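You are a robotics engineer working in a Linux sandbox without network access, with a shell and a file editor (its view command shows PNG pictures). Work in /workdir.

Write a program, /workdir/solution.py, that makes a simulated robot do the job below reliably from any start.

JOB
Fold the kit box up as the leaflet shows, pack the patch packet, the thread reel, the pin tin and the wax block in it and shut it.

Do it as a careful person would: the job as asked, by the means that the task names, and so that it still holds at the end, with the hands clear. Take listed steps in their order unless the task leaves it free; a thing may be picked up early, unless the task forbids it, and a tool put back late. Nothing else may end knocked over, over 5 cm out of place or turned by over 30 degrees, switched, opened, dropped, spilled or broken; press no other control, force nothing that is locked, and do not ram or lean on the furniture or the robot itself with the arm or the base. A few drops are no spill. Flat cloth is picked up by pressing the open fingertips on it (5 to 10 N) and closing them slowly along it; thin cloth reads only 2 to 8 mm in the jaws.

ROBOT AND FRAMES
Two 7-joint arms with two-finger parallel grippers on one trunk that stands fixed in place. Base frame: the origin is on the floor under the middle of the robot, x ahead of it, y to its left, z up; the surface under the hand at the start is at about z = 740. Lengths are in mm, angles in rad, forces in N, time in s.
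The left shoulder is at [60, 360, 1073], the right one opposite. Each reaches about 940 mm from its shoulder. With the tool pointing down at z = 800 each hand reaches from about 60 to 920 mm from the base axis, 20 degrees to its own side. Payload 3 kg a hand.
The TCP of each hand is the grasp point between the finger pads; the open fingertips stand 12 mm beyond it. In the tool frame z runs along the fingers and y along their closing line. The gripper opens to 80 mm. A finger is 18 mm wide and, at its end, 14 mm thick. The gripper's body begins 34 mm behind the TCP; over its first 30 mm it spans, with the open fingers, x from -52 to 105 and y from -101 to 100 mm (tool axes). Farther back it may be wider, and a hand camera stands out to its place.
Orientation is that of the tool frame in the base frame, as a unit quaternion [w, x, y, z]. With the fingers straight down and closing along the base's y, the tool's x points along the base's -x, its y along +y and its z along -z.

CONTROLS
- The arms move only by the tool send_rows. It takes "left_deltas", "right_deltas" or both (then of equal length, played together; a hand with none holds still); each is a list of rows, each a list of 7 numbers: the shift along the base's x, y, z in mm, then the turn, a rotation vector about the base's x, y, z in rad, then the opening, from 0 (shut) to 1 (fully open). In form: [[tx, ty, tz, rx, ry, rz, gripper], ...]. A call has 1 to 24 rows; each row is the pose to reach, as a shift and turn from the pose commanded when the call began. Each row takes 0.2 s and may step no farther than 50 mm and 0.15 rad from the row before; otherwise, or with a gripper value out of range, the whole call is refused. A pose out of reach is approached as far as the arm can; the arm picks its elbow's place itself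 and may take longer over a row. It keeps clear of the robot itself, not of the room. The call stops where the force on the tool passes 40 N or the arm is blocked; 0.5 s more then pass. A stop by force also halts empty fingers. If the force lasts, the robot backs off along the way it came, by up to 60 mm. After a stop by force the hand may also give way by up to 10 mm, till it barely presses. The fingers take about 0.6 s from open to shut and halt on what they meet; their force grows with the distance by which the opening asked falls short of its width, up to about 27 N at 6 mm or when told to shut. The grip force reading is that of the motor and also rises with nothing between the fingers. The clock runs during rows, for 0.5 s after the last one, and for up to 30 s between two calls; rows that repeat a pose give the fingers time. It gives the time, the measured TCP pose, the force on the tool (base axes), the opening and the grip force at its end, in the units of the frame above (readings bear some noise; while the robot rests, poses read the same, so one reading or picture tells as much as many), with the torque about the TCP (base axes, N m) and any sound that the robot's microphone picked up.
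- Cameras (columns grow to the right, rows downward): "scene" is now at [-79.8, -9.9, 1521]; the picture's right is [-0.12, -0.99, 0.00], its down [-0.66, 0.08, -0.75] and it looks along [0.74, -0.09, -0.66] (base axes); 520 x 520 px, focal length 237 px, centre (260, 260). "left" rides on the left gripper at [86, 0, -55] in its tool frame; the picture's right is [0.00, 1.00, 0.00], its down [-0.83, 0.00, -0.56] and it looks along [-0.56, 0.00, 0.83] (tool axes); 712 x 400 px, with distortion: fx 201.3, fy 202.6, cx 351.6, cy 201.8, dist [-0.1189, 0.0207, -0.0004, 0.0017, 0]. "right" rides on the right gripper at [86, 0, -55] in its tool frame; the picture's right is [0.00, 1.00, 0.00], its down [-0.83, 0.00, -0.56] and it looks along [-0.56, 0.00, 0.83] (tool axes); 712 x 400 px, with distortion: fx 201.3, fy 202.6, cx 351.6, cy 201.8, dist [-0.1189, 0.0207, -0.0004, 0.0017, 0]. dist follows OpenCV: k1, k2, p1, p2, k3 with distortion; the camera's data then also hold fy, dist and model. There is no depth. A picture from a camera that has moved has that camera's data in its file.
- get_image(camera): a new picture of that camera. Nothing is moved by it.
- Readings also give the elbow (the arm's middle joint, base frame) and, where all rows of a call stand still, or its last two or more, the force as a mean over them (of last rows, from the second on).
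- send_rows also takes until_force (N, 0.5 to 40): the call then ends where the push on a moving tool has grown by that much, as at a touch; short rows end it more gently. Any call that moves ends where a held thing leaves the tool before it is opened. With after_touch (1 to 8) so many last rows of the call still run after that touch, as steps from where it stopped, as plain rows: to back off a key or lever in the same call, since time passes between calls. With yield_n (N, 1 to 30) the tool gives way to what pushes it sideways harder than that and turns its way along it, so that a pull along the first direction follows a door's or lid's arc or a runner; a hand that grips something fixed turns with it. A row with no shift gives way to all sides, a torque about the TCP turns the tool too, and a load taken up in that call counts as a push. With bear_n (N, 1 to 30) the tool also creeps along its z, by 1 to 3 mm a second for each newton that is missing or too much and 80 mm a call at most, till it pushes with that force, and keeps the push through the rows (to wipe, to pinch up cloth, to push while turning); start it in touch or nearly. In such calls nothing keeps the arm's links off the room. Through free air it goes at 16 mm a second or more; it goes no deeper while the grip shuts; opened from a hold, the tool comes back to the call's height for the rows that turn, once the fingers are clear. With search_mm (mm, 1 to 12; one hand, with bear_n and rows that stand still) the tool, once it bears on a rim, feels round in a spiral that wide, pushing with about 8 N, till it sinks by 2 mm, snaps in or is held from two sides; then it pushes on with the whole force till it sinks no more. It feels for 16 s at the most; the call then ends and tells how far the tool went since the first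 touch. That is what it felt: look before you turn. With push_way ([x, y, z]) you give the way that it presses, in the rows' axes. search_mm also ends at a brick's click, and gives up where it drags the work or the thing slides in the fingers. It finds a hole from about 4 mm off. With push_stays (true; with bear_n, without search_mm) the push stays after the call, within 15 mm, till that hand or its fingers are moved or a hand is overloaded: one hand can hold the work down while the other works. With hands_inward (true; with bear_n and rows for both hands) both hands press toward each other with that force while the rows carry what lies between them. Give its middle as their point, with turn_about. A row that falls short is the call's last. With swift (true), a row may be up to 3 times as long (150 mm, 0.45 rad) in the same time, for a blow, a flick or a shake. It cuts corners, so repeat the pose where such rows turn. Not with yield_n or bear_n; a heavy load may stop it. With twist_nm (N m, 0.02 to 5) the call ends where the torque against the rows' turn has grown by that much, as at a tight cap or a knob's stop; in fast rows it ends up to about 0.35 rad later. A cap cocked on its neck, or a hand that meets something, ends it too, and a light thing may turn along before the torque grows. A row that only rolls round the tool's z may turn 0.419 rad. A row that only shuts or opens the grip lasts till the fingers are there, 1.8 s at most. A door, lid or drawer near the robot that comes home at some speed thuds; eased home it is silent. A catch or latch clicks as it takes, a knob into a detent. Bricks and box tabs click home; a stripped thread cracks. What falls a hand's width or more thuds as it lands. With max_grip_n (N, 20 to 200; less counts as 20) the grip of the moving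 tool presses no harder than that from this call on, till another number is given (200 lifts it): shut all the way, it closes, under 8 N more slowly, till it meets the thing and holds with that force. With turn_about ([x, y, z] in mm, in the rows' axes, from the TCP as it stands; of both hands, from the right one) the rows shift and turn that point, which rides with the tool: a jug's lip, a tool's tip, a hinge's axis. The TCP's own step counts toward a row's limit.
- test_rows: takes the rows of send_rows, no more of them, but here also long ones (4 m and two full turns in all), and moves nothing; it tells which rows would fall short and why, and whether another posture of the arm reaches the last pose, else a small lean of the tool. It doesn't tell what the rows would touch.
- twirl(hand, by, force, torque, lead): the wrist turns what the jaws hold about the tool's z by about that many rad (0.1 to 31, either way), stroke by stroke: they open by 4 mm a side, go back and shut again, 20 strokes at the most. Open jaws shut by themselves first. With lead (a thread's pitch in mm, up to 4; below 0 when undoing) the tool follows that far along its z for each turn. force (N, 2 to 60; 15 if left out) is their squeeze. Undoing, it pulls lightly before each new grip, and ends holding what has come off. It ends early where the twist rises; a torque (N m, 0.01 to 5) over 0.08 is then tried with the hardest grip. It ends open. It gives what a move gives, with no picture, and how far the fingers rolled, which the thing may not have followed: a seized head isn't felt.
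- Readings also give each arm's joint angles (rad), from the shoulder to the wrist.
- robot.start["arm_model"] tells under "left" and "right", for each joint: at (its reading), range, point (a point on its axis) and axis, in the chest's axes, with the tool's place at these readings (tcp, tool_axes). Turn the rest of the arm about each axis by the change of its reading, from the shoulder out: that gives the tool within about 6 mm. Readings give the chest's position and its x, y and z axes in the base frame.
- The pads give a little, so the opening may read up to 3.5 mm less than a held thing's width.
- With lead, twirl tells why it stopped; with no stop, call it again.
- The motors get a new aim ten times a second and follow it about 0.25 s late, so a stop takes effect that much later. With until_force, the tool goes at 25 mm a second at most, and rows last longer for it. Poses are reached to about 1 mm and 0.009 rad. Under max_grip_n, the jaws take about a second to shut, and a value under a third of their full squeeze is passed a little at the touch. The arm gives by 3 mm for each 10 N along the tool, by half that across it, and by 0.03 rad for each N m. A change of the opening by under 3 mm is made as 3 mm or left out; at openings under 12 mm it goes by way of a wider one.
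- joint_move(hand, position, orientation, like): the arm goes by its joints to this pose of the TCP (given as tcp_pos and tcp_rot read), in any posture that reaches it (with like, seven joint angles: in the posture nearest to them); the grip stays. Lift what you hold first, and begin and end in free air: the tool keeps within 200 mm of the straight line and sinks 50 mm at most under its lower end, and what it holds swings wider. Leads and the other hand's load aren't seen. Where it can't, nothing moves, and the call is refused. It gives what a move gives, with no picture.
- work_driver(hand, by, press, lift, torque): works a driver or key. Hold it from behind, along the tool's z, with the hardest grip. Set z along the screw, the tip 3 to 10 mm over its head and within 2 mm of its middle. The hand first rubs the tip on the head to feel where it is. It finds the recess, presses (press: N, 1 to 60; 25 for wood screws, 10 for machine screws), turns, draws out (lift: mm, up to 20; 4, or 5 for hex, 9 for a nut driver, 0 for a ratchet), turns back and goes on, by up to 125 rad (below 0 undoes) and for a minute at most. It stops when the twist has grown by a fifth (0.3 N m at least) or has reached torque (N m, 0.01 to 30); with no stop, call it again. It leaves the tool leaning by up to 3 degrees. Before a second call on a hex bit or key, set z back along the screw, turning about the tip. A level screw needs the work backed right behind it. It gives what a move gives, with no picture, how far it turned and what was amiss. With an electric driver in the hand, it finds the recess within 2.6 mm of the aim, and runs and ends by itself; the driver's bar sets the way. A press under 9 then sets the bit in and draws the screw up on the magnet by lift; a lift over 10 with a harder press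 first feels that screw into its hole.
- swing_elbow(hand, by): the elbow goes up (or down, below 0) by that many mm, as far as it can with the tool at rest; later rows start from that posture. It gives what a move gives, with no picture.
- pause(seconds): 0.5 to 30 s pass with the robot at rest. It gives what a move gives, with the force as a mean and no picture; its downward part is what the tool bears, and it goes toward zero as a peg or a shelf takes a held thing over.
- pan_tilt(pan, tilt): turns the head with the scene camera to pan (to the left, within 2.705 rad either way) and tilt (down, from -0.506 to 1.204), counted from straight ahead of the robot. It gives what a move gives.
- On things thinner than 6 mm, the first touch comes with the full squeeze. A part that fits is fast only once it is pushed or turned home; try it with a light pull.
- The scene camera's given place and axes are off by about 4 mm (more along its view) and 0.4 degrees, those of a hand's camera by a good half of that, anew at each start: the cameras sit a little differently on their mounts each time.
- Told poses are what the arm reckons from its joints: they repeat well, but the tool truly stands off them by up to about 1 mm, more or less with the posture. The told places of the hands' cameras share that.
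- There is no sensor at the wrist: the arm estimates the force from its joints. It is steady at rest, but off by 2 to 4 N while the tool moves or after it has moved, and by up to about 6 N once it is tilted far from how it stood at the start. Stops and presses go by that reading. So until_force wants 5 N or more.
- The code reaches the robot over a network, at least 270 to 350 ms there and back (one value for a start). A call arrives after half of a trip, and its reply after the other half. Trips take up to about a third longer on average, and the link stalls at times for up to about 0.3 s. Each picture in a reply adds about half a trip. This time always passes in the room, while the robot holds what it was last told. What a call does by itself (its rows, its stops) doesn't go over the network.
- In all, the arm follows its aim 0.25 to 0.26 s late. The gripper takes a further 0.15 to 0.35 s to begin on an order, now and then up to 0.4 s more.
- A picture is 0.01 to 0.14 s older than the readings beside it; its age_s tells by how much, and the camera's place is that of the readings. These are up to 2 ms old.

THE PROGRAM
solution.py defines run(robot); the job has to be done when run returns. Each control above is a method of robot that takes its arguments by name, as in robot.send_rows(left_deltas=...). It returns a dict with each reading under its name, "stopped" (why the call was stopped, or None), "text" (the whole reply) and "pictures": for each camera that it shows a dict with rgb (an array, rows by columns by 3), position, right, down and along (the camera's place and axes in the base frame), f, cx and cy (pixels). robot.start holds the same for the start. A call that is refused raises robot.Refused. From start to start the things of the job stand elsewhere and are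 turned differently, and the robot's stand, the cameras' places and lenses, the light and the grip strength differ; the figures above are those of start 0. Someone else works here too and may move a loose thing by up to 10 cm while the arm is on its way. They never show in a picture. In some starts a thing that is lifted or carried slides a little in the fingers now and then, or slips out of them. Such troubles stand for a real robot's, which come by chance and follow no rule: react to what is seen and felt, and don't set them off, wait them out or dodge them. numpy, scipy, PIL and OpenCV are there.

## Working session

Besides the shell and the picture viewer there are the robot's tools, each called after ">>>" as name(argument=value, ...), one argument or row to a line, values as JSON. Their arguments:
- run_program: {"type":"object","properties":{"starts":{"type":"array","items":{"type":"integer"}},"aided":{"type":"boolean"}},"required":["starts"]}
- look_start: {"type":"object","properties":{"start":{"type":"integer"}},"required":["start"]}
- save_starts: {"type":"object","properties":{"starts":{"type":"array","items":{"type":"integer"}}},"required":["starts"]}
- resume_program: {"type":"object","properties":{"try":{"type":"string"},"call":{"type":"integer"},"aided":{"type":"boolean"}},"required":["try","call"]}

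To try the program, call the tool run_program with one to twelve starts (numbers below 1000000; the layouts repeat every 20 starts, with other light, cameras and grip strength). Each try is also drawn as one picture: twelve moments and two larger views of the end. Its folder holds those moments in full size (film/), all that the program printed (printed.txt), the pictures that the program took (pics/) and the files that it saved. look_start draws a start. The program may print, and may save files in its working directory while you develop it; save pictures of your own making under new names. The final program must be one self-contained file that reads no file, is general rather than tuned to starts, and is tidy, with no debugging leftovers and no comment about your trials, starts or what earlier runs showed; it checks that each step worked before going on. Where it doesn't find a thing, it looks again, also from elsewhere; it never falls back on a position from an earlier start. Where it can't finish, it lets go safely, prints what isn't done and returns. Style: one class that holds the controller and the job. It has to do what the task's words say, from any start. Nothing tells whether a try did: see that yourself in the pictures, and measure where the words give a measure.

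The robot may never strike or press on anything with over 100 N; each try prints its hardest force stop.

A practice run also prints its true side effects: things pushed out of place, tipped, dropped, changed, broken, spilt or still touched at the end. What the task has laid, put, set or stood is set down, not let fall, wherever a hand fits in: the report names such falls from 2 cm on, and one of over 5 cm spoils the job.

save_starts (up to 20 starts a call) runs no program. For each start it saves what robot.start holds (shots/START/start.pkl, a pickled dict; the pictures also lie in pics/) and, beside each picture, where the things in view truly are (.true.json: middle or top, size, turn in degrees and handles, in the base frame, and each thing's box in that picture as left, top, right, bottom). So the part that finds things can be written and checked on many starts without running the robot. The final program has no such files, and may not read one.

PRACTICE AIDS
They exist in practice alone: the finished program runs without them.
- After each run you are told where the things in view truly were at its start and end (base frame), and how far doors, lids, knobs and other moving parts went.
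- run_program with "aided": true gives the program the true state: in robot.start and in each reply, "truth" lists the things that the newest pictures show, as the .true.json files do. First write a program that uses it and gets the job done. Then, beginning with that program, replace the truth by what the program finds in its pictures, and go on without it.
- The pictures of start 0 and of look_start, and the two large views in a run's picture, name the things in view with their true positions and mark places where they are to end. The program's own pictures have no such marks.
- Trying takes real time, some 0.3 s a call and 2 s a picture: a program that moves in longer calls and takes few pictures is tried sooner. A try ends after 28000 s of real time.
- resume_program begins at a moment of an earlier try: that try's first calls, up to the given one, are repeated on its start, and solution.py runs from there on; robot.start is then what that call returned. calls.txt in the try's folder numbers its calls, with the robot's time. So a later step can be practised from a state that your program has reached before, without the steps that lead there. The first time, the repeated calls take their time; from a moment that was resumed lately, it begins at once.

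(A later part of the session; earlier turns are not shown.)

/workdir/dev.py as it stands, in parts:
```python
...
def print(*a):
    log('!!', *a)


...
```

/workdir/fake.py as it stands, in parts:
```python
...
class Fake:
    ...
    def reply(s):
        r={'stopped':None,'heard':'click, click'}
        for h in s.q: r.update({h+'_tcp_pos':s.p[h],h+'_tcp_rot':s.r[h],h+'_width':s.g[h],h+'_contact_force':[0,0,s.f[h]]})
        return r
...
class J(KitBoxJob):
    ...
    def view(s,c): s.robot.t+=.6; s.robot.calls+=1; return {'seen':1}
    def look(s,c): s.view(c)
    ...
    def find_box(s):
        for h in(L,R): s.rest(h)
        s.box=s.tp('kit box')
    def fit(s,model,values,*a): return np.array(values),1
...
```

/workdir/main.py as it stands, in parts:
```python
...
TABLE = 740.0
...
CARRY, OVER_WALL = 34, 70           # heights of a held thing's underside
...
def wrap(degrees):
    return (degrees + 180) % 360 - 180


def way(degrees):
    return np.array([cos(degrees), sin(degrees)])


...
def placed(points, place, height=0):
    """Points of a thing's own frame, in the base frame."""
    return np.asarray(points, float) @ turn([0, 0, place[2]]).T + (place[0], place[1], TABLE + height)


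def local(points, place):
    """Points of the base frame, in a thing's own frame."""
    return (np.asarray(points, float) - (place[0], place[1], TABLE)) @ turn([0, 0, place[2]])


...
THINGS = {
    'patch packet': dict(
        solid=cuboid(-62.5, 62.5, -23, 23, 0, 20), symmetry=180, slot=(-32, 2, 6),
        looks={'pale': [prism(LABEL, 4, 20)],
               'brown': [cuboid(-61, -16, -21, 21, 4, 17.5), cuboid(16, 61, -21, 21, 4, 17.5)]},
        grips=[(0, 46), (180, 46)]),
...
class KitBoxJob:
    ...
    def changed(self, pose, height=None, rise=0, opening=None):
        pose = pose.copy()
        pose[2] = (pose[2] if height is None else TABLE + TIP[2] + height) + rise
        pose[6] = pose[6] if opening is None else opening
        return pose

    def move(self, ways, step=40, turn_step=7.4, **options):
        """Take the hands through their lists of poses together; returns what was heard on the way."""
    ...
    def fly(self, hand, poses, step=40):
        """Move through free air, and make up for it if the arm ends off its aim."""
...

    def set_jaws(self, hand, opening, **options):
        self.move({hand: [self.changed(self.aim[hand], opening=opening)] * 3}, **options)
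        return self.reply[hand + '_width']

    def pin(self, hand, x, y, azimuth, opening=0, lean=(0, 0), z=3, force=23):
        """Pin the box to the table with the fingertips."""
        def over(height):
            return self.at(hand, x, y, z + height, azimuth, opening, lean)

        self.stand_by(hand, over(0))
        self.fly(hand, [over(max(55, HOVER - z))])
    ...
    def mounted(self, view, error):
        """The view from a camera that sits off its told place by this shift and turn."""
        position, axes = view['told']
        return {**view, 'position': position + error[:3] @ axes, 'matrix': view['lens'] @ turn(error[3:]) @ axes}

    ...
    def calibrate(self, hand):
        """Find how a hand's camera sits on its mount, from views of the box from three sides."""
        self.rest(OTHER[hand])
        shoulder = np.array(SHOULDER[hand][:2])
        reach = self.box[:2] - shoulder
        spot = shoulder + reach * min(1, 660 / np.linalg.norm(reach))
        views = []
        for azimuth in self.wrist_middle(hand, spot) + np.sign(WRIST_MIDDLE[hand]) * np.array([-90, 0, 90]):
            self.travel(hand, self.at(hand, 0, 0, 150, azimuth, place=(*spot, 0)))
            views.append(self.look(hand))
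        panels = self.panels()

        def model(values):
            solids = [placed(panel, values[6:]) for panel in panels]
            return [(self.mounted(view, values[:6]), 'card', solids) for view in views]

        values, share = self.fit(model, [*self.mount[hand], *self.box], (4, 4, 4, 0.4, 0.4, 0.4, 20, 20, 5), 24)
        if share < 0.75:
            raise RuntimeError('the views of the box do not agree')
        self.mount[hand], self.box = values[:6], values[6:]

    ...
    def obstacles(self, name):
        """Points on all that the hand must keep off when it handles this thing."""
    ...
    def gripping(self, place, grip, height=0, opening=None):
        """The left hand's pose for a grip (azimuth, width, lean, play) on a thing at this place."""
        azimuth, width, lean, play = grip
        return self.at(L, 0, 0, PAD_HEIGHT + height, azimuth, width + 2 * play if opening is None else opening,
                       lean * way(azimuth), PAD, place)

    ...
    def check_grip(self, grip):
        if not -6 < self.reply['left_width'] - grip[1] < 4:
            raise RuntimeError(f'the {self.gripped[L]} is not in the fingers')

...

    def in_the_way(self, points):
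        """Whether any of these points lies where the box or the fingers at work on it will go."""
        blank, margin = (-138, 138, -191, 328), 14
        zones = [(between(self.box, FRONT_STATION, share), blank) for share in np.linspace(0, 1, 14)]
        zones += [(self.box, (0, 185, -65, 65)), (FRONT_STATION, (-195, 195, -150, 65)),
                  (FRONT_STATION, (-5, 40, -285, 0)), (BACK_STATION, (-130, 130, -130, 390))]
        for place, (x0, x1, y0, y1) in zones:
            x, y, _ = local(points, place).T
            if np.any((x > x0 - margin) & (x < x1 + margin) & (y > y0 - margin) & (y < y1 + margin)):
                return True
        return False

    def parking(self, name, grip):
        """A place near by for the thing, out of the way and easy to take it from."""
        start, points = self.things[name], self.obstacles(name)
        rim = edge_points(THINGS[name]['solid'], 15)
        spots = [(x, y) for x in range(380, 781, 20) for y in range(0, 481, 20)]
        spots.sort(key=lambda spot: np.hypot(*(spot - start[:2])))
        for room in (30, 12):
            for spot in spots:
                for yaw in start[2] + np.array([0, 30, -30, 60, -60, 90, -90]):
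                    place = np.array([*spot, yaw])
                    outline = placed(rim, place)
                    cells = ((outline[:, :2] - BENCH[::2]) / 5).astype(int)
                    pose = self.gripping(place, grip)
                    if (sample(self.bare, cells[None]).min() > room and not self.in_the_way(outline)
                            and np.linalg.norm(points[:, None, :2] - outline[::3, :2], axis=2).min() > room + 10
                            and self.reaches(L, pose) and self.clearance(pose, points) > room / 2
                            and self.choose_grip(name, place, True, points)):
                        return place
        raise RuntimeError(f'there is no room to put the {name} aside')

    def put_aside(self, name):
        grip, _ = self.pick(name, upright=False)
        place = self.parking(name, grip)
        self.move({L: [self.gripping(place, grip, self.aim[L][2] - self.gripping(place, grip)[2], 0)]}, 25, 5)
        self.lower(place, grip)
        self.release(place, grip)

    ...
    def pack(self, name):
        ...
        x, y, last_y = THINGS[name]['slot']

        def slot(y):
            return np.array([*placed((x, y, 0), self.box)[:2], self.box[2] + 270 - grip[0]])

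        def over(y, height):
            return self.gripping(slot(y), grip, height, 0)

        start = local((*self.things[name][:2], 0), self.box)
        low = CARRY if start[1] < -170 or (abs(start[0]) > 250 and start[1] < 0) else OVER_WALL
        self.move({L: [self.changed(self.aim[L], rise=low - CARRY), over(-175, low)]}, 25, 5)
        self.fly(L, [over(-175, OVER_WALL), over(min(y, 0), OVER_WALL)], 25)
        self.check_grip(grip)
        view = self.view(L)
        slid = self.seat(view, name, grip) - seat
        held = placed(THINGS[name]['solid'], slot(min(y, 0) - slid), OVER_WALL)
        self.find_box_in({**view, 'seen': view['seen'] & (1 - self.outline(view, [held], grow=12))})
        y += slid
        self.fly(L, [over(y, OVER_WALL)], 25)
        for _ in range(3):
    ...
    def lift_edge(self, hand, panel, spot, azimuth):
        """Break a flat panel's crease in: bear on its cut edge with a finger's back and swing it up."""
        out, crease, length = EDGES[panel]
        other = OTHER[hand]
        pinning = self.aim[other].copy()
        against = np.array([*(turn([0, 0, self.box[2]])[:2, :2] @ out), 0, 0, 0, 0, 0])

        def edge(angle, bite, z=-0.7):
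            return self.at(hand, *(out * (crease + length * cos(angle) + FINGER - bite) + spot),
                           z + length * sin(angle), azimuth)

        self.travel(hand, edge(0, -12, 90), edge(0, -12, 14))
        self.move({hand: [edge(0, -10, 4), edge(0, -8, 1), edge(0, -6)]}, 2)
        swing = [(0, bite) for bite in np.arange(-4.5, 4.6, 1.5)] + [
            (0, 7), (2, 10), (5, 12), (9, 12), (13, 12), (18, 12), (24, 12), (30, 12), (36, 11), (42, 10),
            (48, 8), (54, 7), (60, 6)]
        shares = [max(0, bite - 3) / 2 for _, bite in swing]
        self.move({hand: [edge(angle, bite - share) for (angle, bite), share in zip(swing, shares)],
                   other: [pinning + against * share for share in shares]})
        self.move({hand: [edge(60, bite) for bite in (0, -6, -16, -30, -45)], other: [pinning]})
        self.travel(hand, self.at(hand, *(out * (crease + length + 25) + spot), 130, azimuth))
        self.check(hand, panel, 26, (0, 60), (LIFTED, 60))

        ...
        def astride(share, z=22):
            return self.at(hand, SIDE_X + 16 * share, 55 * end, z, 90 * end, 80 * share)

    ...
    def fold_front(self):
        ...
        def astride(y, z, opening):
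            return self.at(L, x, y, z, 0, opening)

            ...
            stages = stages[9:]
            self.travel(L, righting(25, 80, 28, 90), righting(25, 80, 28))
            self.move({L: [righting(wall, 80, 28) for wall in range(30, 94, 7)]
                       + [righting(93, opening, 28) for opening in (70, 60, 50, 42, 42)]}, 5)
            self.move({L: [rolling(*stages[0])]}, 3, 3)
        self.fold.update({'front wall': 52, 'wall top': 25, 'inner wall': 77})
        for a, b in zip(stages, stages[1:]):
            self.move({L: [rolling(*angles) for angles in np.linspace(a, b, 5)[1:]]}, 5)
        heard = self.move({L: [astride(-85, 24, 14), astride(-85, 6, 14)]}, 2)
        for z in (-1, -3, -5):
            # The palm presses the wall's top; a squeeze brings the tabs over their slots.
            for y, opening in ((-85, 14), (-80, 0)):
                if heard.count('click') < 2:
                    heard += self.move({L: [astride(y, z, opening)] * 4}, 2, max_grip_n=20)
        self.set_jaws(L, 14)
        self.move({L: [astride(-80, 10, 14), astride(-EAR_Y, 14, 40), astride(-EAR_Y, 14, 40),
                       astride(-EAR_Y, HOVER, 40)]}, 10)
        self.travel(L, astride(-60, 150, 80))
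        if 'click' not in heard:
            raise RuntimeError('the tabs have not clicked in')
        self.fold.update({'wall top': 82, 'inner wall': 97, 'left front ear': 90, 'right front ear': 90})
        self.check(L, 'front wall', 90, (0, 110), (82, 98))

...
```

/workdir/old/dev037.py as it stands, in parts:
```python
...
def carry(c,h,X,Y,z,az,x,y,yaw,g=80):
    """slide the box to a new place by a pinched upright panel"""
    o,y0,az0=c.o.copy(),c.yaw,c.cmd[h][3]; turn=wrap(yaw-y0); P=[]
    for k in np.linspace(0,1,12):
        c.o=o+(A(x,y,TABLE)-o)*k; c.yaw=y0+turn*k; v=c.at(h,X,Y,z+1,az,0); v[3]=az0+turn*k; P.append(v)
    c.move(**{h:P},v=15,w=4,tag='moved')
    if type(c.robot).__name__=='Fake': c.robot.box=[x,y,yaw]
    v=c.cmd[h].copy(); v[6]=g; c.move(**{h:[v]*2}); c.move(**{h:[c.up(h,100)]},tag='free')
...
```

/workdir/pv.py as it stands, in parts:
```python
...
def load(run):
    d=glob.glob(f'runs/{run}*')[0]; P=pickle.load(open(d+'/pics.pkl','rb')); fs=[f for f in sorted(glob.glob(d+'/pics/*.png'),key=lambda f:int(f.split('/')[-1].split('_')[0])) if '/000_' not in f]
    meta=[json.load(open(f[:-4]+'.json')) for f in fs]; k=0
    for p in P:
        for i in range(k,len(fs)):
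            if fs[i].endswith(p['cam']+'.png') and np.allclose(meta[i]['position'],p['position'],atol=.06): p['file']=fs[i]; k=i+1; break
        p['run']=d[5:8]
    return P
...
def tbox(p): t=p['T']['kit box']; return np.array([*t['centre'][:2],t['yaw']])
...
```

```bash
cd /workdir; for s in 3 2 16 7; do echo "=== $s"; ./G 044_start$s | cut -c1-1100; done
```

```text
=== 3

#0 t=0 find_box ; p0 box [-7.7 -6.9 1 ] 1.00 ; [643 -188 155]
#1 t=5 calibrate right ; p1 box [3.8 -0 0.3] 0.92 ; mount [-1.5 -0.8 -1.9 -0.1 -0 -0.1] [1.6 -0.4 0.3] 0.94
#2 t=18 calibrate left ; mount [0.2 -2.5 2.4 0.2 -0 -0 ] [0.3 -0.6 0.5] 0.95
#3 t=38 clear_table ; [643 -188 155]
#4 t=161 turn_box ; p25 RS 28/27.5 ; p28 RS 50/48.0
!! turn_box : the right side is not in the fingers ; p31 RS 50/51.2 ; [500 -135 178]
#5 t=311 fold_side left ; p35 LS 29/27.4 ; p38 LS 94/93.5 ; [499 -134 179] LBE-36 LFE-36 LS94 RS51
#6 t=395 fold_side right ; p41 box [-1.6 -3.5 0.3] 0.91 ; p41 RS 93/94.3 ; [500 -133 179] LBE-36 RBE-39 RFE-39 RS94 LS93
#7 t=447 fold_ear left -1 ; p44 LFE 80/84.7 ; [500 -133 179] RBE-39 LBE-36 LFE85 LS92
#8 t=493 fold_ear right -1 ; p47 RFE 84/85.2 ; [500 -133 179] LBE-36 RBE-39 RFE85 RS92 LFE85
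#9 t=538 fold_front ; p50 IW 28/23.2 ; off fold_front:1162 left [-0.7 -4.1 12.6 -0.2 -0.3 0.7] ; off fold_front:1162 left [-0.6 1.2 12.6 -0.3 -0.5 0.1] ; off fold_front:1162 left [-0.5 -4.1 14.6 -0.2 -0.5 0.5] ; off fold_front:1162 left [-0.5 1.1 14.5 -0.2 -0.5 0.1] ; off fold_front:1163 left [-0.7 1.6 15.5 -0.2 -0.5 0 ]
!! fold_front : the tabs have not clicked in ; 684.5 fold_front:1162 click, click ; p53 FW 91/89.5 ; [502 -130 179] LBE-36 LS90 WT80 IW99 FW90 RFE90 LFE90
#10 t=691 draw_box_on ; [480 46 -180] WT78 IW101 FW90 LFE90 RFE90 LS90 RS90 LBE-36 RBE-39
#11 t=719 fold_ear right 1 ; p58 RBE 92/91.1 ; [479 46 -180] RBE91 RS89 LBE-36 LS90 WT78
#12 t=760 fold_ear left 1 ; p61 LBE 90/91.1 ; [480 46 -180] LBE91 RBE91 LS89 RS89 WT78
#13 t=802 fold_wing left ; p64 LLW 26/18.9 ; p67 LLW 102/101.0 ; [471 48 -178] LLW101 LBE91 RBE91 LS89 LFE90
#14 t=879 fold_wing right ; p70 RLW 25/26.8 ; p73 RLW 102/101.2 ; [475 49 -179] RLW101 LLW101 RBE91 RS89 LBE91 RFE90 LS89
#15 t=956 fold_flap ; p76 LF 25/27.9 ; p77 box [0.2 -3.2 0.5] 0.96 ; p78 box [0.1 -3.1 0.5] 0.99 ; p80 LF 72/70.5 ; [475 49 -179] WT78 RLW101 LF70 IW101 FW90 RFE90 RS89 LFE90 LS89
#16 t=1038 fold_back_wall ; p82 BW 40/40.7 ; [475 48 -179] LLW90 LS89 LBE91 LF70 LFE90 WT78 BW41 IW101 FW90
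#17 t=1104 pack patch packet ; p87 seat -1.0 0.72 [0.3 -0.6 9 ] 0 ; p88 seat -1.9 0.37 [0.5 -0.2 8.7] 0 ; p88 box [45.7 -3.7 -20.5] 0.01 NOFIT ; p89 patch packet [461.5 53.9 111.4] [0.5 -4.1 -0.6] ; pat[-32.7 4.6 13 ] y90 t0
#18 t=1153 pack thread reel ; p94 seat 6.1 1.00 [0.3 -0.1 5.2] 0 ; p95 seat 4.7 1.00 [0.3 0.8 4.4] 0 ; pat[-32.7 4.6 13 ] y90 t0 thr[33.2 55.6 17 ] y-160 t0
#19 t=1198 pack pin tin ; p103 seat -1.4 1.00 [1.4 -0.7 8.7] 0 ; p104 seat -2.9 1.00 [1.3 -0 8.3] 0 ; pat[-32.7 4.6 13 ] y90 t0 thr[33.2 55.6 17 ] y-160 t0 pin[33.3 4.9 12 ] y-90 t0
#20 t=1270 pack wax block ; p110 seat 0.5 1.00 [0.5 0 9.5] 0 ; p111 seat 1.2 1.00 [-0.7 0.1 9.5] 0 ; pat[-32.7 4.6 13 ] y90 t0 thr[33.2 55.6 17 ] y-160 t0 pin[32.7 6.2 12 ] y-90 t0 wax[33.1 -43.6 12 ] y60 t0
#21 t=1310 shut ; p114 L 92/93.2 ; [429 50 -158] L93 WT78 LF87 IW101 FW90 LFE90 LLW90 LS90 RFE90 RLW101
#22 t=1387 rest right
#23 t=1387 rest left
!! The box is packed and shut.
=== 2

#0 t=0 find_box ; [539 -228 69]
#1 t=4 calibrate right ; p1 box [5.4 -0.3 -0.8] 0.64 ; p2 box [-1.9 3.6 -0.3] 0.74 ; p3 box [-1.9 3.6 -0.3] 0.46 NOFIT ; p3 box [-1.9 3.6 -0.3] 0.46 NOFIT
!! calibrate right: the box is not seen clearly ; p4 box [5.2 -0.1 -0.8] 0.69 ; p5 box [-1.8 3.7 -0.4] 0.76 ; p6 box [-1.8 3.7 -0.4] 0.43 NOFIT ; p6 box [-1.8 3.7 -0.4] 0.44 NOFIT
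!! calibrate right: the box is not seen clearly ; mount [0 0 0 0 0 0] [-1.8 3.7 -0.4] 0.44
#2 t=41 rest right
#3 t=48 rest left
!! Not done: set up the right camera, set up the left camera, clear the table, turn the box, fold the left side, fold the right side, fold the left front ear, fold the right front ear, fold the front 
=== 16

#0 t=0 find_box ; p0 box [-4.4 -4.1 0.3] 1.00 ; [520 -172 -146]
#1 t=4 calibrate right ; mount [-2.1 -0.8 -1.2 0 -0.2 -0.1] [0.4 0.7 0.3] 0.99
#2 t=15 calibrate left ; mount [1.4 1.6 1 -0.1 -0.1 -0 ] [-0.2 0 0.1] 0.96
#3 t=37 clear_table ; p8 thread reel [774.7 103.2 12.2] [-3.3 -0.8 -9.8] ; [520 -172 -146]
#4 t=102 turn_box ; 141.1 lift_edge:959<turn_box:1078 stopped in row 10 (right hand): the force on the tool passed
!! turn_box : stopped in row 10 (right hand): the force on the tool passed its limit at 40 N ; 165.9 lift_edge:959<turn_box:1078 stopped in row 10 (right hand): the force on the tool passed
!! turn_box : stopped in row 10 (right hand): the force on the tool passed its limit at 40 N ; [521 -174 -146]
#5 t=172 rest right
#6 t=178 rest left
!! Not done: turn the box, fold the left side, fold the right side, fold the left front ear, fold the right front ear, fold the front wall, draw the box on, fold the right back ear, fold the left back
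=== 7

#0 t=0 find_box ; p0 box [13.1 -3.8 0 ] 0.99 ; [437 -201 -179]
#1 t=6 calibrate right ; mount [-1.6 0.2 -1.4 0.1 -0 -0 ] [0.8 0.4 0.1] 0.95
#2 t=19 calibrate left ; mount [-2.3 0.8 -2.8 -0.3 -0.1 -0.2] [-0.1 0.6 0.3] 0.93
#3 t=41 clear_table
!! clear_table : the pin tin stays in the way
!! clear_table : the pin tin stays in the way ; [437 -201 -179]
#4 t=325 rest right
#5 t=326 rest left
!! Not done: clear the table, turn the box, fold the left side, fold the right side, fold the left front ear, fold the right front ear, fold the front wall, draw the box on, fold the right back ear, f
```

```bash
cd /workdir && R=1 ./G 044_start3 '^#17' '^#18' | cut -c1-190; echo; R=1 ./G 044_start3 'p28 RS' '^#5' | cut -c1-200 | head -14
```

```text
#17 t=1104 pack patch packet
1109 rest:333 r[33 477 239] e[-0 -0 -0] F[-0 -1 -2] w80 | [475 48 -179] LLW90 LS89 LBE91 LFE90 WT78 BW41 IW101 LF70 FW90
1113 survey:730 l[3 -121 290] e[0 0 0] F[-1 0 2] w0 | RFE90 RS89 RBE91
p83 box [-0.3 -1.7 0.5] 0.86
1116 survey:730 l[-166 -119 289] e[0 -0 -0] F[-0 0 -1] w0 | RLW101
p84 patch packet fit [0.9 -1.9 -0.5] 0.85
p84 patch packet fit [0.9 -1.9 -0.5] 0.84
p84 patch packet fit [0.9 -1.8 -0.4] 0.85
p84 patch packet [726.9 139.1 57.5] [0.9 -1.9 -0.5]
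p84 thread reel fit [0.8 -2.5 -8.5] 1.00
p84 thread reel fit [0.8 -2.5 -8.5] 1.00
p84 thread reel fit [0.8 -2.5 -8.5] 1.00
p84 thread reel [440.8 218.5 0.5] [0.8 -2.5 -8.5]
p84 pin tin fit [-0.8 -1.1 -0.4] 1.00
p84 pin tin fit [-0.8 -1.2 -1] 1.00
p84 pin tin fit [-0.9 -1.1 0.1] 1.00
p84 pin tin [841.2 62.9 101.6] [-0.8 -1.1 -0.4]
p84 wax block fit [0.2 -2.8 -5.4] 1.00
p84 wax block fit [0.4 -2.8 4.8] 1.00
p84 wax block fit [0.2 -3 1.9] 1.00
p84 wax block [641.2 197.2 27.6] [0.2 -2.8 -5.4]
1122 pick:805 l[-253 -85 91] e[0 0 0] F[0 1 1] w63 | 
p85 patch packet fit [0.7 -0.2 -0.4] 0.62
p85 patch packet fit [0.8 -0.3 -3] 0.38
p85 patch packet fit [1.4 -1 14.4] 0.23
p85 patch packet [726.7 140.8 57.6] [0.7 -0.2 -0.4]
1124 pick:814 l[-253 -88 35] e[0 0 0] F[-0 0 2] w63 | 
p86 patch packet fit [0.8 -0.7 -0.4] 0.64
1127 pick:821 l[-252 -88 7] e[0 0 0] F[1 2 1] w63 | 
1129 pick:825 l[-252 -88 7] e[0 0 0] F[1 2 1] w45 | 
p87 seat -1.0 0.72 [0.3 -0.6 9] 0
1132 pick:828 l[-252 -88 40] e[0 0 0] F[-2 1 -1] w45 | 
1135 pack:921 l[-131 -132 41] e[1 -0 0] F[0 -0 1] w45 | [429 50 -158]
1137 pack:922 l[-70 31 76] e[0 -0 0] F[-1 2 0] w45 | BW39
p88 seat -1.9 0.37 [0.5 -0.2 8.7] 0
p88 box [45.7 -3.7 -20.5] 0.01 NOFIT
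1139 pack:929 l[-31 0 76] e[0 -0 0] F[-1 1 1] w45 | 
1144 lower:839 l[-31 1 10] e[0 -0 0] F[-0 2 2] w45 | 
1145 pack:937 l[-31 4 11] e[0 -0 0] F[-1 1 0] w45 | 
1146 release:845 l[-32 5 10] e[-0 -0 0] F[-0 1 1] w45 | 
1148 release:846 l[-31 5 10] e[0 -0 0] F[-0 1 0] w51 | 
1150 release:848 l[-31 4 64] e[0 -0 0] F[1 2 -0] w51 | 
1151 pack:939 l[-31 4 105] e[0 -0 0] F[-2 -0 0] w51 | 
1153 pack:939 l[0 -0 150] e[0 -0 0] F[1 2 0] w79 | 
p89 box [0.2 -1.8 0] 0.82
p89 patch packet fit [0.5 -4.1 -0.6] 0.49
p89 patch packet fit [-0 -2.6 -16.3] 0.19
p89 patch packet fit [0.7 -3.8 9.3] 0.21
p89 patch packet [461.5 53.9 111.4] [0.5 -4.1 -0.6]
pat[-32.7 4.6 13] y90 t0
#18 t=1153 pack thread reel

p28 RS 50/48.0
241 turn_box:1086 l[101 -55 22] e[-0 -1 0] F[1 -0 0] w79 r[-21 106 3] e[-1 -0 8] F[2 2 19] w79 | [646 -188 155] RS48
244 turn_box:1088 l[86 -55 21] e[0 -0 -0] F[2 0 -1] w40 r[-21 106 3] e[-1 -0 8] F[2 2 18] w79 | RS63
245 turn_box:1089 l[87 -54 21] e[0 -0 -0] F[3 0 -1] w8 r[-20 107 3] e[-1 -0 8] F[2 1 18] w79 | [647 -188 155] RS85
!! turn_box : the right side is not in the fingers
247 let_go:1267 l[87 -55 22] e[0 -0 0] F[1 0 0] w38 r[-20 107 3] e[-1 -0 8] F[2 1 18] w79 | RS65
249 let_go:1269 l[86 -54 41] e[-0 -0 -0] F[0 1 -2] w38 r[-20 107 3] e[-1 -0 8] F[2 1 18] w79 | RS69
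250 let_go:1271 l[86 -54 130] e[-0 0 0] F[-1 -0 0] w37 r[-20 107 3] e[-1 -0 8] F[2 2 19] w79 | RS48
252 let_go:1269 r[-20 107 15] e[-0 0 0] F[0 -0 -2] w80 | [646 -188 155]
254 let_go:1271 r[-20 107 130] e[-0 0 0] F[2 0 -0] w80 | 
256 set_up:362 r[-4 308 150] e[0 0 0] F[1 -0 -2] w80 | 
257 set_up:364 l[164 -55 129] e[-0 -0 -0] F[0 0 0] w8 | 
p29 box [0.5 -1.9 -0.2] 0.97
259 stand_by:320 r[-5 309 150] e[-0 0 0] F[2 -2 -0] w80 | 
```

```bash
cd /workdir && ./G 044_start3 'p50 IW' '^#10' | grep -E "fold_front:11(5[6-9]|6)|!!" | cut -c1-200; python3 pv.py 044_start3 83,85,88,89,28,53 3 .55 w
```

```text
593.6 fold_front:1156 l[15.5 -215.6 16.5] e[-0.2 -0.4 0.3] F[-1 0 -0] w42.0 r[-53.5 97.3 3.1] e[-0.9 -0.2 8.7] F[4 3 22] w79.0 | IW25 WT5 LFE85
596.1 fold_front:1156 l[19 -200 42.8] e[-0.3 -0.4 0] F[1 -1 -0] w42.0 r[-55.2 96.4 3.1] e[-0.9 -0.2 8.7] F[4 3 22] w79.0 | [501 -133 179] IW36 WT10 FW11
599.3 fold_front:1156 l[19.2 -158.2 79] e[0 -0.1 0.3] F[-1 -2 1] w42.0 r[-55.2 96.4 3.1] e[-0.9 -0.2 8.7] F[4 2 22] w79.0 | IW42 WT12 FW39 LS90
601.8 fold_front:1156 l[18.8 -120.8 89.9] e[-0.1 -0.7 0.8] F[-0 -4 1] w42.0 r[-55.2 96.4 3.1] e[-0.9 -0.2 8.7] F[4 3 22] w79.0 | FW64 RFE88 LFE88
604.3 fold_front:1156 l[18.7 -88.7 84.8] e[-0.1 -0.4 0.7] F[0 -3 3] w42.2 r[-55.2 96.4 3.1] e[-0.9 -0.2 8.7] F[4 3 22] w79.0 | IW44 FW85
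605.9 fold_front:1156 l[18.5 -75.2 71.8] e[-0.1 -1 0.3] F[2 -3 3] w41.6 r[-55.2 96.4 3.1] e[-0.9 -0.2 8.7] F[4 3 22] w79.0 | IW54 WT19 FW90 RFE90 LFE90 RS90
608.3 fold_front:1156 l[18.6 -67.5 59.8] e[-0 -0.5 1.5] F[-0 -3 4] w36.5 r[-55.2 96.4 3.1] e[-0.9 -0.2 8.7] F[4 3 22] w79.0 | WT27 IW63
610.0 fold_front:1156 l[18.6 -66.8 51.4] e[0 0.6 2.6] F[-1 1 6] w33.6 r[-55.2 96.4 3.1] e[-0.9 -0.2 8.7] F[4 3 22] w79.0 | WT29 IW78
612.2 fold_front:1156 l[18.9 -68.3 41.4] e[0.3 0.7 1.8] F[1 2 5] w30.8 r[-55.2 96.4 3.1] e[-0.9 -0.2 8.7] F[4 3 22] w79.0 | IW99
614.4 fold_front:1156 l[18.9 -71.5 33.2] e[0.3 0.3 1.2] F[0 1 5] w24.5 r[-55.2 96.3 3.1] e[-0.9 -0.3 8.7] F[4 3 22] w79.0 | IW120 WT26 FW88
616.6 fold_front:1156 l[18.7 -73.2 29.2] e[0 1.5 1.4] F[1 5 4] w18.8 r[-55.2 96.1 3.1] e[-0.9 -0.5 8.7] F[5 2 22] w79.2 | IW132 FW90
619.3 fold_front:1156 l[18.8 -74.9 27.7] e[0.2 2.8 2.1] F[-4 7 3] w14.8 r[-55.4 95.7 3.5] e[-1.1 -0.8 9.1] F[4 2 21] w79.2 | IW130 WT34
622.5 fold_front:1157 l[19.1 -77 11.4] e[0.5 3.3 5.4] F[1 6 10] w14.8 r[-54.8 96.4 3.3] e[-0.5 -3.2 8.9] F[3 -3 21] w79.2 | [501 -130 179] IW124 WT50
624.8 fold_front:1162 l[19.3 -76.6 9.6] e[0.8 3.7 10.6] F[4 4 24] w14.4 r[-54.8 96.4 3.3] e[-0.5 -3.2 8.9] F[2 -4 20] w79.2 | IW106 WT70
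627.0 fold_front:1162 l[19.4 -76.3 9.6] e[0.8 -0.9 10.6] F[9 -10 29] w11.8 r[-54.8 96.4 3.3] e[-0.5 -3.2 8.9] F[1 -3 20] w79.2 | 
629.6 fold_front:1162 l[19.3 -76.1 9.6] e[0.7 4.1 12.6] F[4 4 29] w13.7 r[-54.8 96.4 3.3] e[-0.5 -3.2 8.9] F[1 -4 20] w79.2 | 
631.7 fold_front:1162 l[19.1 -76.6 9.6] e[0.6 -1.2 12.6] F[10 -12 34] w11.6 r[-54.8 96.5 3.3] e[-0.5 -3.1 8.9] F[1 -3 19] w79.2 | 
633.8 fold_front:1162 l[19 -76.2 9.6] e[0.5 4.1 14.6] F[5 1 34] w14.4 r[-54.8 96.5 3.3] e[-0.5 -3.1 8.9] F[1 -3 20] w79.2 | 
635.8 fold_front:1162 l[19 -76.5 9.5] e[0.5 -1.1 14.5] F[7 -13 38] w11.4 r[-54.8 96.6 3.3] e[-0.5 -3 8.9] F[1 -3 20] w79.2 | 
638.1 fold_front:1163 l[19.3 -77 10.5] e[0.7 -1.6 15.5] F[-1 2 2] w14.4 r[-54.9 96.7 3.3] e[-0.6 -2.9 8.9] F[3 -3 21] w79.2 | IW112 WT64
641.8 fold_front:1164 l[19.2 -74.3 105.1] e[0.6 -0.6 0.1] F[-1 1 1] w40.3 r[-54.9 96.7 3.3] e[-0.6 -2.9 8.9] F[3 -3 21] w79.2 | IW75 WT40 RFE87 FW52 LFE87
643.1 fold_front:1166 l[18.7 -55.8 150.9] e[0.3 -0.4 0.9] F[0 1 -0] w80.0 r[-54.9 96.7 3.3] e[-0.6 -2.9 8.9] F[3 -3 21] w79.2 | 
!! fold_front : the tabs have not clicked in
674.9 fold_front:1156 l[18.3 -72.1 33.1] e[0.1 0.4 1.1] F[1 2 4] w25.3 r[-55.6 96.2 3.1] e[-0.2 0.5 8.6] F[6 4 23] w79.4 | IW98 WT50
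676.5 fold_front:1156 l[18.4 -75.1 29] e[0.2 0.4 1.2] F[-0 2 3] w19.9 r[-55.7 96 3.1] e[-0.3 0.3 8.6] F[6 4 23] w79.4 | IW110 WT52 FW89
679.0 fold_front:1156 l[17.8 -78.3 26.3] e[-0.4 0.2 0.7] F[1 3 4] w13.5 r[-55.7 95.7 3] e[-0.3 -0 8.5] F[5 3 23] w79.4 | IW119 WT57
682.3 fold_front:1157 l[18.1 -80 10.7] e[-0 3 4.7] F[0 7 9] w14.1 r[-56 95.7 3.2] e[-0.6 -1 8.7] F[5 -0 22] w79.4 | [501 -130 179] WT61
684.5 fold_front:1162 l[18.9 -79.6 8.5] e[-0.1 3.4 9.5] F[1 3 21] w13.1 r[-55 95.8 3.2] e[-0.6 -1 8.7] F[4 -0 21] w79.4 click, click | [502 -130 179] IW99 WT82
686.0 fold_front:1163 l[18.9 -79.6 8.5] e[-0.1 3.4 9.5] F[2 3 21] w13.1 r[-55 95.8 3.2] e[-0.6 -1 8.7] F[4 -0 21] w79.4 | 
689.7 fold_front:1164 l[19.3 -77.1 105.7] e[0.1 -0.7 0.7] F[0 1 0] w40.5 r[-55 95.8 3.2] e[-0.6 -1 8.7] F[5 -0 22] w79.4 | WT80
690.9 fold_front:1166 l[19.1 -58 150.7] e[-0.1 0.1 0.7] F[-0 0 0] w80.0 r[-55 95.8 3.2] e[-0.6 -1 8.7] F[5 0 22] w79.4 | 
```

View /workdir/v/a.png

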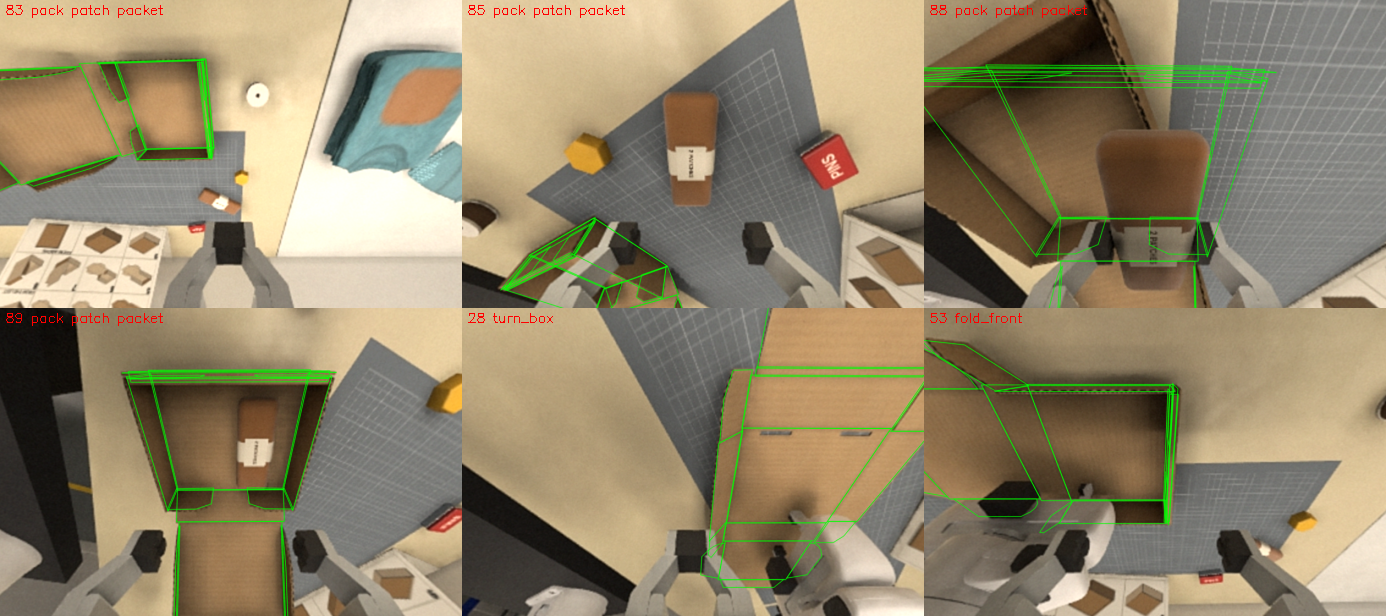

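```bash
cd /workdir && R= ./G 044_start3 '^#10' '^#11' | cut -c1-150 | sed -n 5,9p;  R= ./G 044_start16 '^#4' '^#5' | grep -v "fit" | cut -c1-200 | sed -n 5,22p; R=1 ./G 044_start7 '^#3' '^#4' | grep -E "release:846|pin tin \[|!!" | cut -c1-150; python3 pv.py 044_start2 0,1,2,3 4 .42 w
```

```text
702.9 rest:333 r[45.8 300.7 240.1] e[0.1 -0.2 0.1] F[1 -1 -1] w79.4 | 
704.4 draw_box_on:1175 l[-0 -77.9 129.8] e[-0.3 -0.1 -0.2] F[-0 1 1] w60.0 | 
p54 box [0.3 -0.7 0.2] 0.91
707.3 draw_box_on:1177 l[-0.4 -77.4 22.1] e[-0.4 0.2 0.1] F[-0 -0 0] w40.1 | 
710.4 draw_box_on:1179 l[-0.5 -77.5 22.3] e[-0.5 0.1 0.3] F[-0 -0 1] w9.5 | 
stand_by right 8.2s elbow 47 [-2 0.8 1.6 2.6 -1.1 1 -1.7] [0 0.2 0.1 -0.2 0.3 -0]
119.7 set_up:367 r[165.5 44.4 129.5] e[0.3 -0.7 -0.5] F[1 -0 1] w0.0 | 
p15 box [-0.2 1.1 0.4] 0.99
125.1 stand_by:320 l[-125.3 -195.1 150] e[0.6 0.4 0] F[-0 -2 0] w0.0 | 
stand_by left 7.6s elbow 49 [-0.7 0.9 1.4 2.2 -1 1 -1.3] [0 0.2 0.2 0.2 0.2 0.3]
129.2 pin:345 l[-25 -46.3 104.2] e[0.1 -0.1 -0.8] F[0 1 2] w0.0 | 
130.8 pin:346 l[-24.7 -46.2 11.8] e[0.4 -0 -0.2] F[1 -1 2] w0.0 | 
134.3 pin:350 l[-25.1 -45.9 3.3] e[0.1 0.2 6] F[-0 -7 15] w0.0 | 
135.7 pin:353 l[-25.1 -45.7 3.3] e[0.1 0.4 10.5] F[-0 -10 23] w0.0 | 
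elb 68/42
p16 box [0 1 0.3] 0.99
138.1 lift_edge:958 l[-25.6 -46.2 3.2] e[0.1 0.8 10.4] F[0 -8 21] w0.0 r[162.1 44 14.1] e[-0.3 -0.4 0.1] F[1 0 -0] w0.0 | [520 -173 -146]
141.1 lift_edge:959 l[-25.3 -46.1 3.4] e[0.5 0.9 10.6] F[1 -0 -0] w0.0 r[156.9 44.2 0.2] e[0.6 -0.1 0.9] F[2 -2 -1] w9.9 stopped in row 10 (right hand): the force on the tool passed its limit at 40 N 
!! turn_box : stopped in row 10 (right hand): the force on the tool passed its limit at 40 N
143.0 let_go:1269 l[-25.6 -46.1 23.1] e[-0.3 -0.1 -0.3] F[2 -2 -0] w0.0 | 
144.4 let_go:1271 l[-25.7 -46.1 129.4] e[-0.4 -0.1 -0.6] F[1 -1 -0] w0.0 | 
146.3 let_go:1269 r[157.2 44.3 19.4] e[0.3 0.1 -0.8] F[1 2 -0] w0.0 | 
147.7 let_go:1271 r[156.5 44.4 129.4] e[-0.4 0.1 -0.6] F[1 -1 -0] w0.0 | 
p8 pin tin [688.6 5.5 95.2] [-1.4 0.5 0.2]
73 release:846 l[-90 -419 5] e[0 -0 -0] F[0 -1 4] w45 | 
p11 pin tin [688.5 5.9 94.4] [-1.5 0.9 -0.6]
96 release:846 l[-286 -196 5] e[0 -0 -0] F[0 -1 1] w42 | 
p14 pin tin [719.1 -0 95.1] [-1.9 -0 1.1]
p15 pin tin [719.9 0.4 94.5] [-1.1 0.4 0.5]
126 release:846 l[-286 -195 5] e[0 0 -0] F[0 -1 1] w42 | 
p18 pin tin [716.7 -1.7 94.9] [-0.3 -0.7 -0.1]
p19 pin tin [717 -1.8 94.6] [0 -0.8 -0.4]
158 release:846 l[-286 -195 6] e[0 0 0] F[0 0 0] w42 | 
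p22 pin tin [718.6 0.2 95.4] [-1.4 -0.8 0.4]
p23 pin tin [719.5 0.6 94.6] [-0.5 -0.4 -0.4]
189 release:846 l[-286 -196 6] e[0 0 0] F[-1 0 1] w42 | 
!! clear_table : the pin tin stays in the way
p26 pin tin [718.6 -0.3 95.3] [-1.4 -0.3 0.3]
p27 pin tin [719.8 -0.1 94.6] [-0.2 -0.1 -0.4]
225 release:846 l[-286 -195 5] e[0 0 -0] F[1 -1 -0] w42 | 
p30 pin tin [719.1 -0.9 96.1] [-0.9 -0.9 1.1]
p31 pin tin [719.9 -0.5 94.7] [-0.1 -0.5 -0.3]
256 release:846 l[-286 -196 5] e[0 -0 -0] F[1 -1 2] w42 | 
p34 pin tin [719 -0.8 95.1] [-1 -0.8 0.1]
p35 pin tin [719.7 -0.2 94.6] [-0.3 -0.2 -0.4]
287 release:846 l[-286 -196 5] e[-0 -0 -0] F[-1 -1 0] w42 | 
p38 pin tin [719.4 -0.5 95.7] [-0.6 -0.5 0.7]
p39 pin tin [719.9 -0.2 94.6] [-0.1 -0.2 -0.4]
318 release:846 l[-286 -196 5] e[0 -0 -0] F[1 -1 -0] w42 | 
!! clear_table : the pin tin stays in the wayTraceback (most recent call last):
  File "/workdir/pv.py", line 19, in <module>
    if len(a)>5: ov.wire(im,v,j.box_solids())
                              ~~~~~~~~~~~~^^
  File "/workdir/main.py", line 584, in box_solids
    return [placed(panel, self.box if place is None else place) for panel in self.panels(**angles)]
            ~~~~~~^^^^^^^^^^^^^^^^^^^^^^^^^^^^^^^^^^^^^^^^^^^^^
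  File "/workdir/main.py", line 63, in placed
    return np.asarray(points, float) @ turn([0, 0, place[2]]).T + (place[0], place[1], TABLE + height)
                                                   ~~~~~^^^
TypeError: 'NoneType' object is not subscriptable
```

View /workdir/v/a.png

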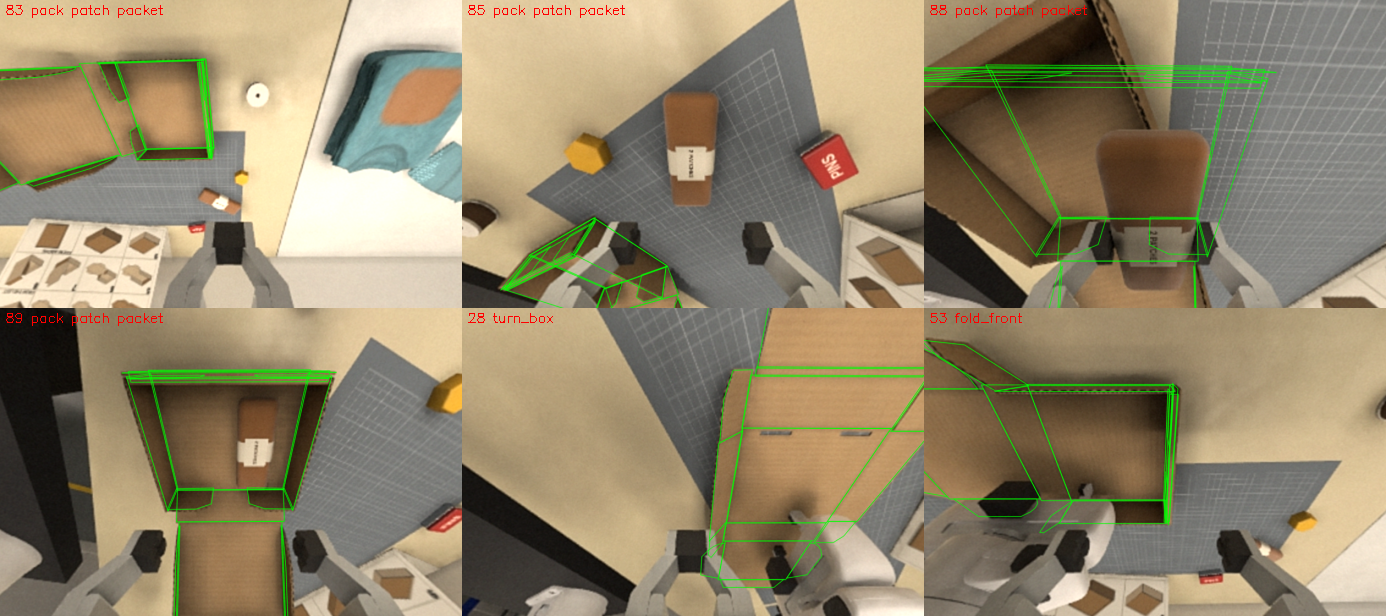

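```bash
cd /workdir && python3 pv.py 044_start2 1,2,3 3 .55 w
```

```text
(no output)
```

View /workdir/v/a.png

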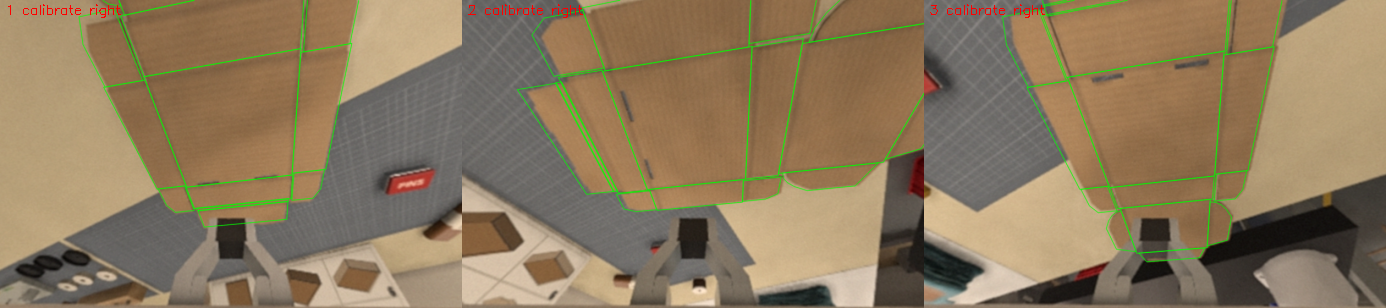

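```bash
cd /workdir && python3 - <<'E'
s=open('main.py').read()
def rep(a,b,n=1):
    global s
    assert s.count(a)==n,(a,s.count(a))
    s=s.replace(a,b)
rep("""            views.append(self.look(hand))
        panels = self.panels()
""","""            views.append(self.view(hand))
        panels = self.panels()
""")
rep("""        if share < 0.75:
            raise RuntimeError('the views of the box do not agree')""","""        if share < 0.75:
            self.find_box()
            raise RuntimeError('the views of the box do not agree')""")
rep("""    def set_jaws(self, hand, opening, **options):
        self.move({hand: [self.changed(self.aim[hand], opening=opening)] * 3}, **options)
        return self.reply[hand + '_width']
""","""    def set_jaws(self, hand, opening, **options):
        \"\"\"Open or shut the jaws and wait till they stand still; returns their width.\"\"\"
        width = np.inf
        for _ in range(4):
            self.move({hand: [self.changed(self.aim[hand], opening=opening)] * 2}, **options)
            before, width = width, self.reply[hand + '_width']
            if abs(width - opening) < 1.5 or abs(width - before) < 0.7:
                break
        return width
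""")
rep("""        self.move({hand: [edge(0, -10, 4), edge(0, -8, 1), edge(0, -6)]}, 2)
""","""        self.move({hand: [edge(0, -8, 4)] + [edge(0, -6, z) for z in (2.4, 1.6, 1.2, 0.9, 0.6, 0.3, 0, -0.3, -0.7)]}, 2)
""")
rep('''    def in_the_way(self, points):
        """Whether any of these points lies where the box or the fingers at work on it will go."""
        blank, margin = (-138, 138, -191, 328), 14
''','''    def carry(self, name, grip, place):
        """Carry the held thing to over a place; it stays low unless something tall is on the way."""
        points = self.obstacles(name)
        tall = points[points[:, 2] > TABLE + CARRY - 5, :2]
        path = np.linspace(self.things[name][:2], place[:2], 30)
        radius = max(np.hypot(*THINGS[name]['solid'][:, :2].T).max(), grip[1] / 2 + 26)
        free = np.linalg.norm(tall[:, None] - path, axis=2).min(initial=np.inf) > radius + 12
        self.move({L: [self.gripping(there, grip, CARRY if free else OVER_WALL, 0)
                       for there in (self.things[name], place)]}, 25, 5)
        self.check_grip(grip)

    def in_the_way(self, points, margin=14):
        """Whether any of these points lies where the box or the fingers at work on it will go."""
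        blank = (-138, 138, -191, 328)
''')
rep("not self.in_the_way(outline)","not self.in_the_way(outline, 24)")
rep("""        self.move({L: [self.gripping(place, grip, self.aim[L][2] - self.gripping(place, grip)[2], 0)]}, 25, 5)
""","""        self.carry(name, grip, place)
""")
a=s.index("        start = local((*self.things[name][:2], 0), self.box)"); b=s.index("        self.fly(L, [over(-175, OVER_WALL)")
s=s[:a]+"        self.carry(name, grip, slot(-175))\n"+s[b:]
a=s.index("        heard = self.move({L: [astride(-85, 24, 14)"); b=s.index("        self.set_jaws(L, 14)")
s=s[:a]+'''        # The jaws bring the tabs over their slots, then the palm presses the wall's top.
        heard = self.move({L: [astride(-83, 24, 14), astride(-82, 12, 14)]}, 2)
        for opening, y, z in ((9, -81, -1), (0, -80, -1), (9, -84, -4)):
            if heard.count('click') < 2:
                self.move({L: [astride(y, 11, self.aim[L][6])]}, 3)
                self.set_jaws(L, opening, max_grip_n=20)
                heard += self.move({L: [astride(y, z, opening)] * 3}, 2)
'''+s[b:]
open('main.py','w').write(s)
E
cat > cal.py <<'E'
import sys,numpy as np,pv
from main import *
np.set_printoptions(precision=1,suppress=True,linewidth=200)
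for run in sys.argv[1:]:
  P=pv.load(run)
  for hand in (R,L):
    ps=[p for p in P if p['tag']=='calibrate '+hand][:3]
    if not ps: continue
    j0,_=pv.job(ps[0]); views=[]
    for p in ps:
        j,_=pv.job(p); j.box=j0.box; j.card_colour=j0.card_colour; views.append(j.view(hand))
    panels=j0.panels()
    def model(values):
        solids = [placed(panel, values[6:]) for panel in panels]
        return [(j0.mounted(view, values[:6]), 'card', solids) for view in views]
    for d in ((0,0,0),(8,-8,1),(-10,6,-1)):
        v,sh=j0.fit(model,[*j0.mount[hand],*(j0.box+d)],(4,4,4,.4,.4,.4,20,20,5),24); e=v[6:]-pv.tbox(ps[0]); e[2]=wrap(e[2])
        print(run,hand,v[:6],e,round(sh,2))
E
python3 cal.py 044_start2 044_start7 044_start3; python3 fake.py 7 2 | grep -E "^==|Not|Error|:  " | cut -c1-400
```

```text
044_start2 right [ 1.3 -0.2 -3.1 -0.3  0.6  0.5] [ 0.8 -0.9 -0.3] 0.83
044_start2 right [ 1.2 -0.2 -3.2 -0.3  0.6  0.5] [ 0.8 -0.9 -0.2] 0.84
044_start2 right [ 1.3 -0.2 -3.1 -0.3  0.6  0.4] [ 0.8 -0.9 -0.3] 0.84
044_start7 right [-1.6  0.2 -1.4  0.1 -0.  -0. ] [0.8 0.4 0.1] 0.94
044_start7 right [-1.6  0.2 -1.4  0.1 -0.  -0. ] [0.8 0.4 0.1] 0.94
044_start7 right [-1.6  0.2 -1.4  0.1 -0.  -0. ] [0.8 0.5 0.1] 0.94
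044_start7 left [-2.3  0.9 -2.8 -0.3 -0.1 -0.2] [-0.1  0.6  0.3] 0.93
044_start7 left [-2.3  0.9 -2.8 -0.3 -0.1 -0.1] [-0.1  0.6  0.3] 0.93
044_start7 left [-2.3  0.8 -2.8 -0.3 -0.1 -0.2] [-0.1  0.6  0.3] 0.93
044_start3 right [-1.5 -0.8 -1.9 -0.1 -0.  -0.1] [ 1.6 -0.4  0.3] 0.94
044_start3 right [-1.5 -0.8 -1.9 -0.1 -0.  -0.1] [ 1.6 -0.4  0.3] 0.94
044_start3 right [-1.5 -0.8 -1.9 -0.1 -0.  -0.1] [ 1.6 -0.4  0.3] 0.94
044_start3 left [ 0.2 -2.5  2.4  0.2 -0.  -0. ] [ 0.3 -0.6  0.5] 0.95
044_start3 left [ 0.2 -2.5  2.4  0.2 -0.  -0. ] [ 0.3 -0.6  0.5] 0.95
044_start3 left [ 0.2 -2.5  2.4  0.2 -0.  -0. ] [ 0.3 -0.6  0.5] 0.95
Not done: pack the patch packet, pack the thread reel, pack the pin tin, pack the wax block, shut the lid
== 7 t=1139 calls=552  thread reel [605.  13. -72.]->[540. 220. -72.] grip(220, 40, 0, 9) pin tin [690.   5. -85.]->[780. 200. -55.] grip(180, 36, 0, 9)
== 2 t=891 calls=413  pin tin [732. -21.  77.]->[740.  40. 137.] grip(0, 36, 15, 9)
```

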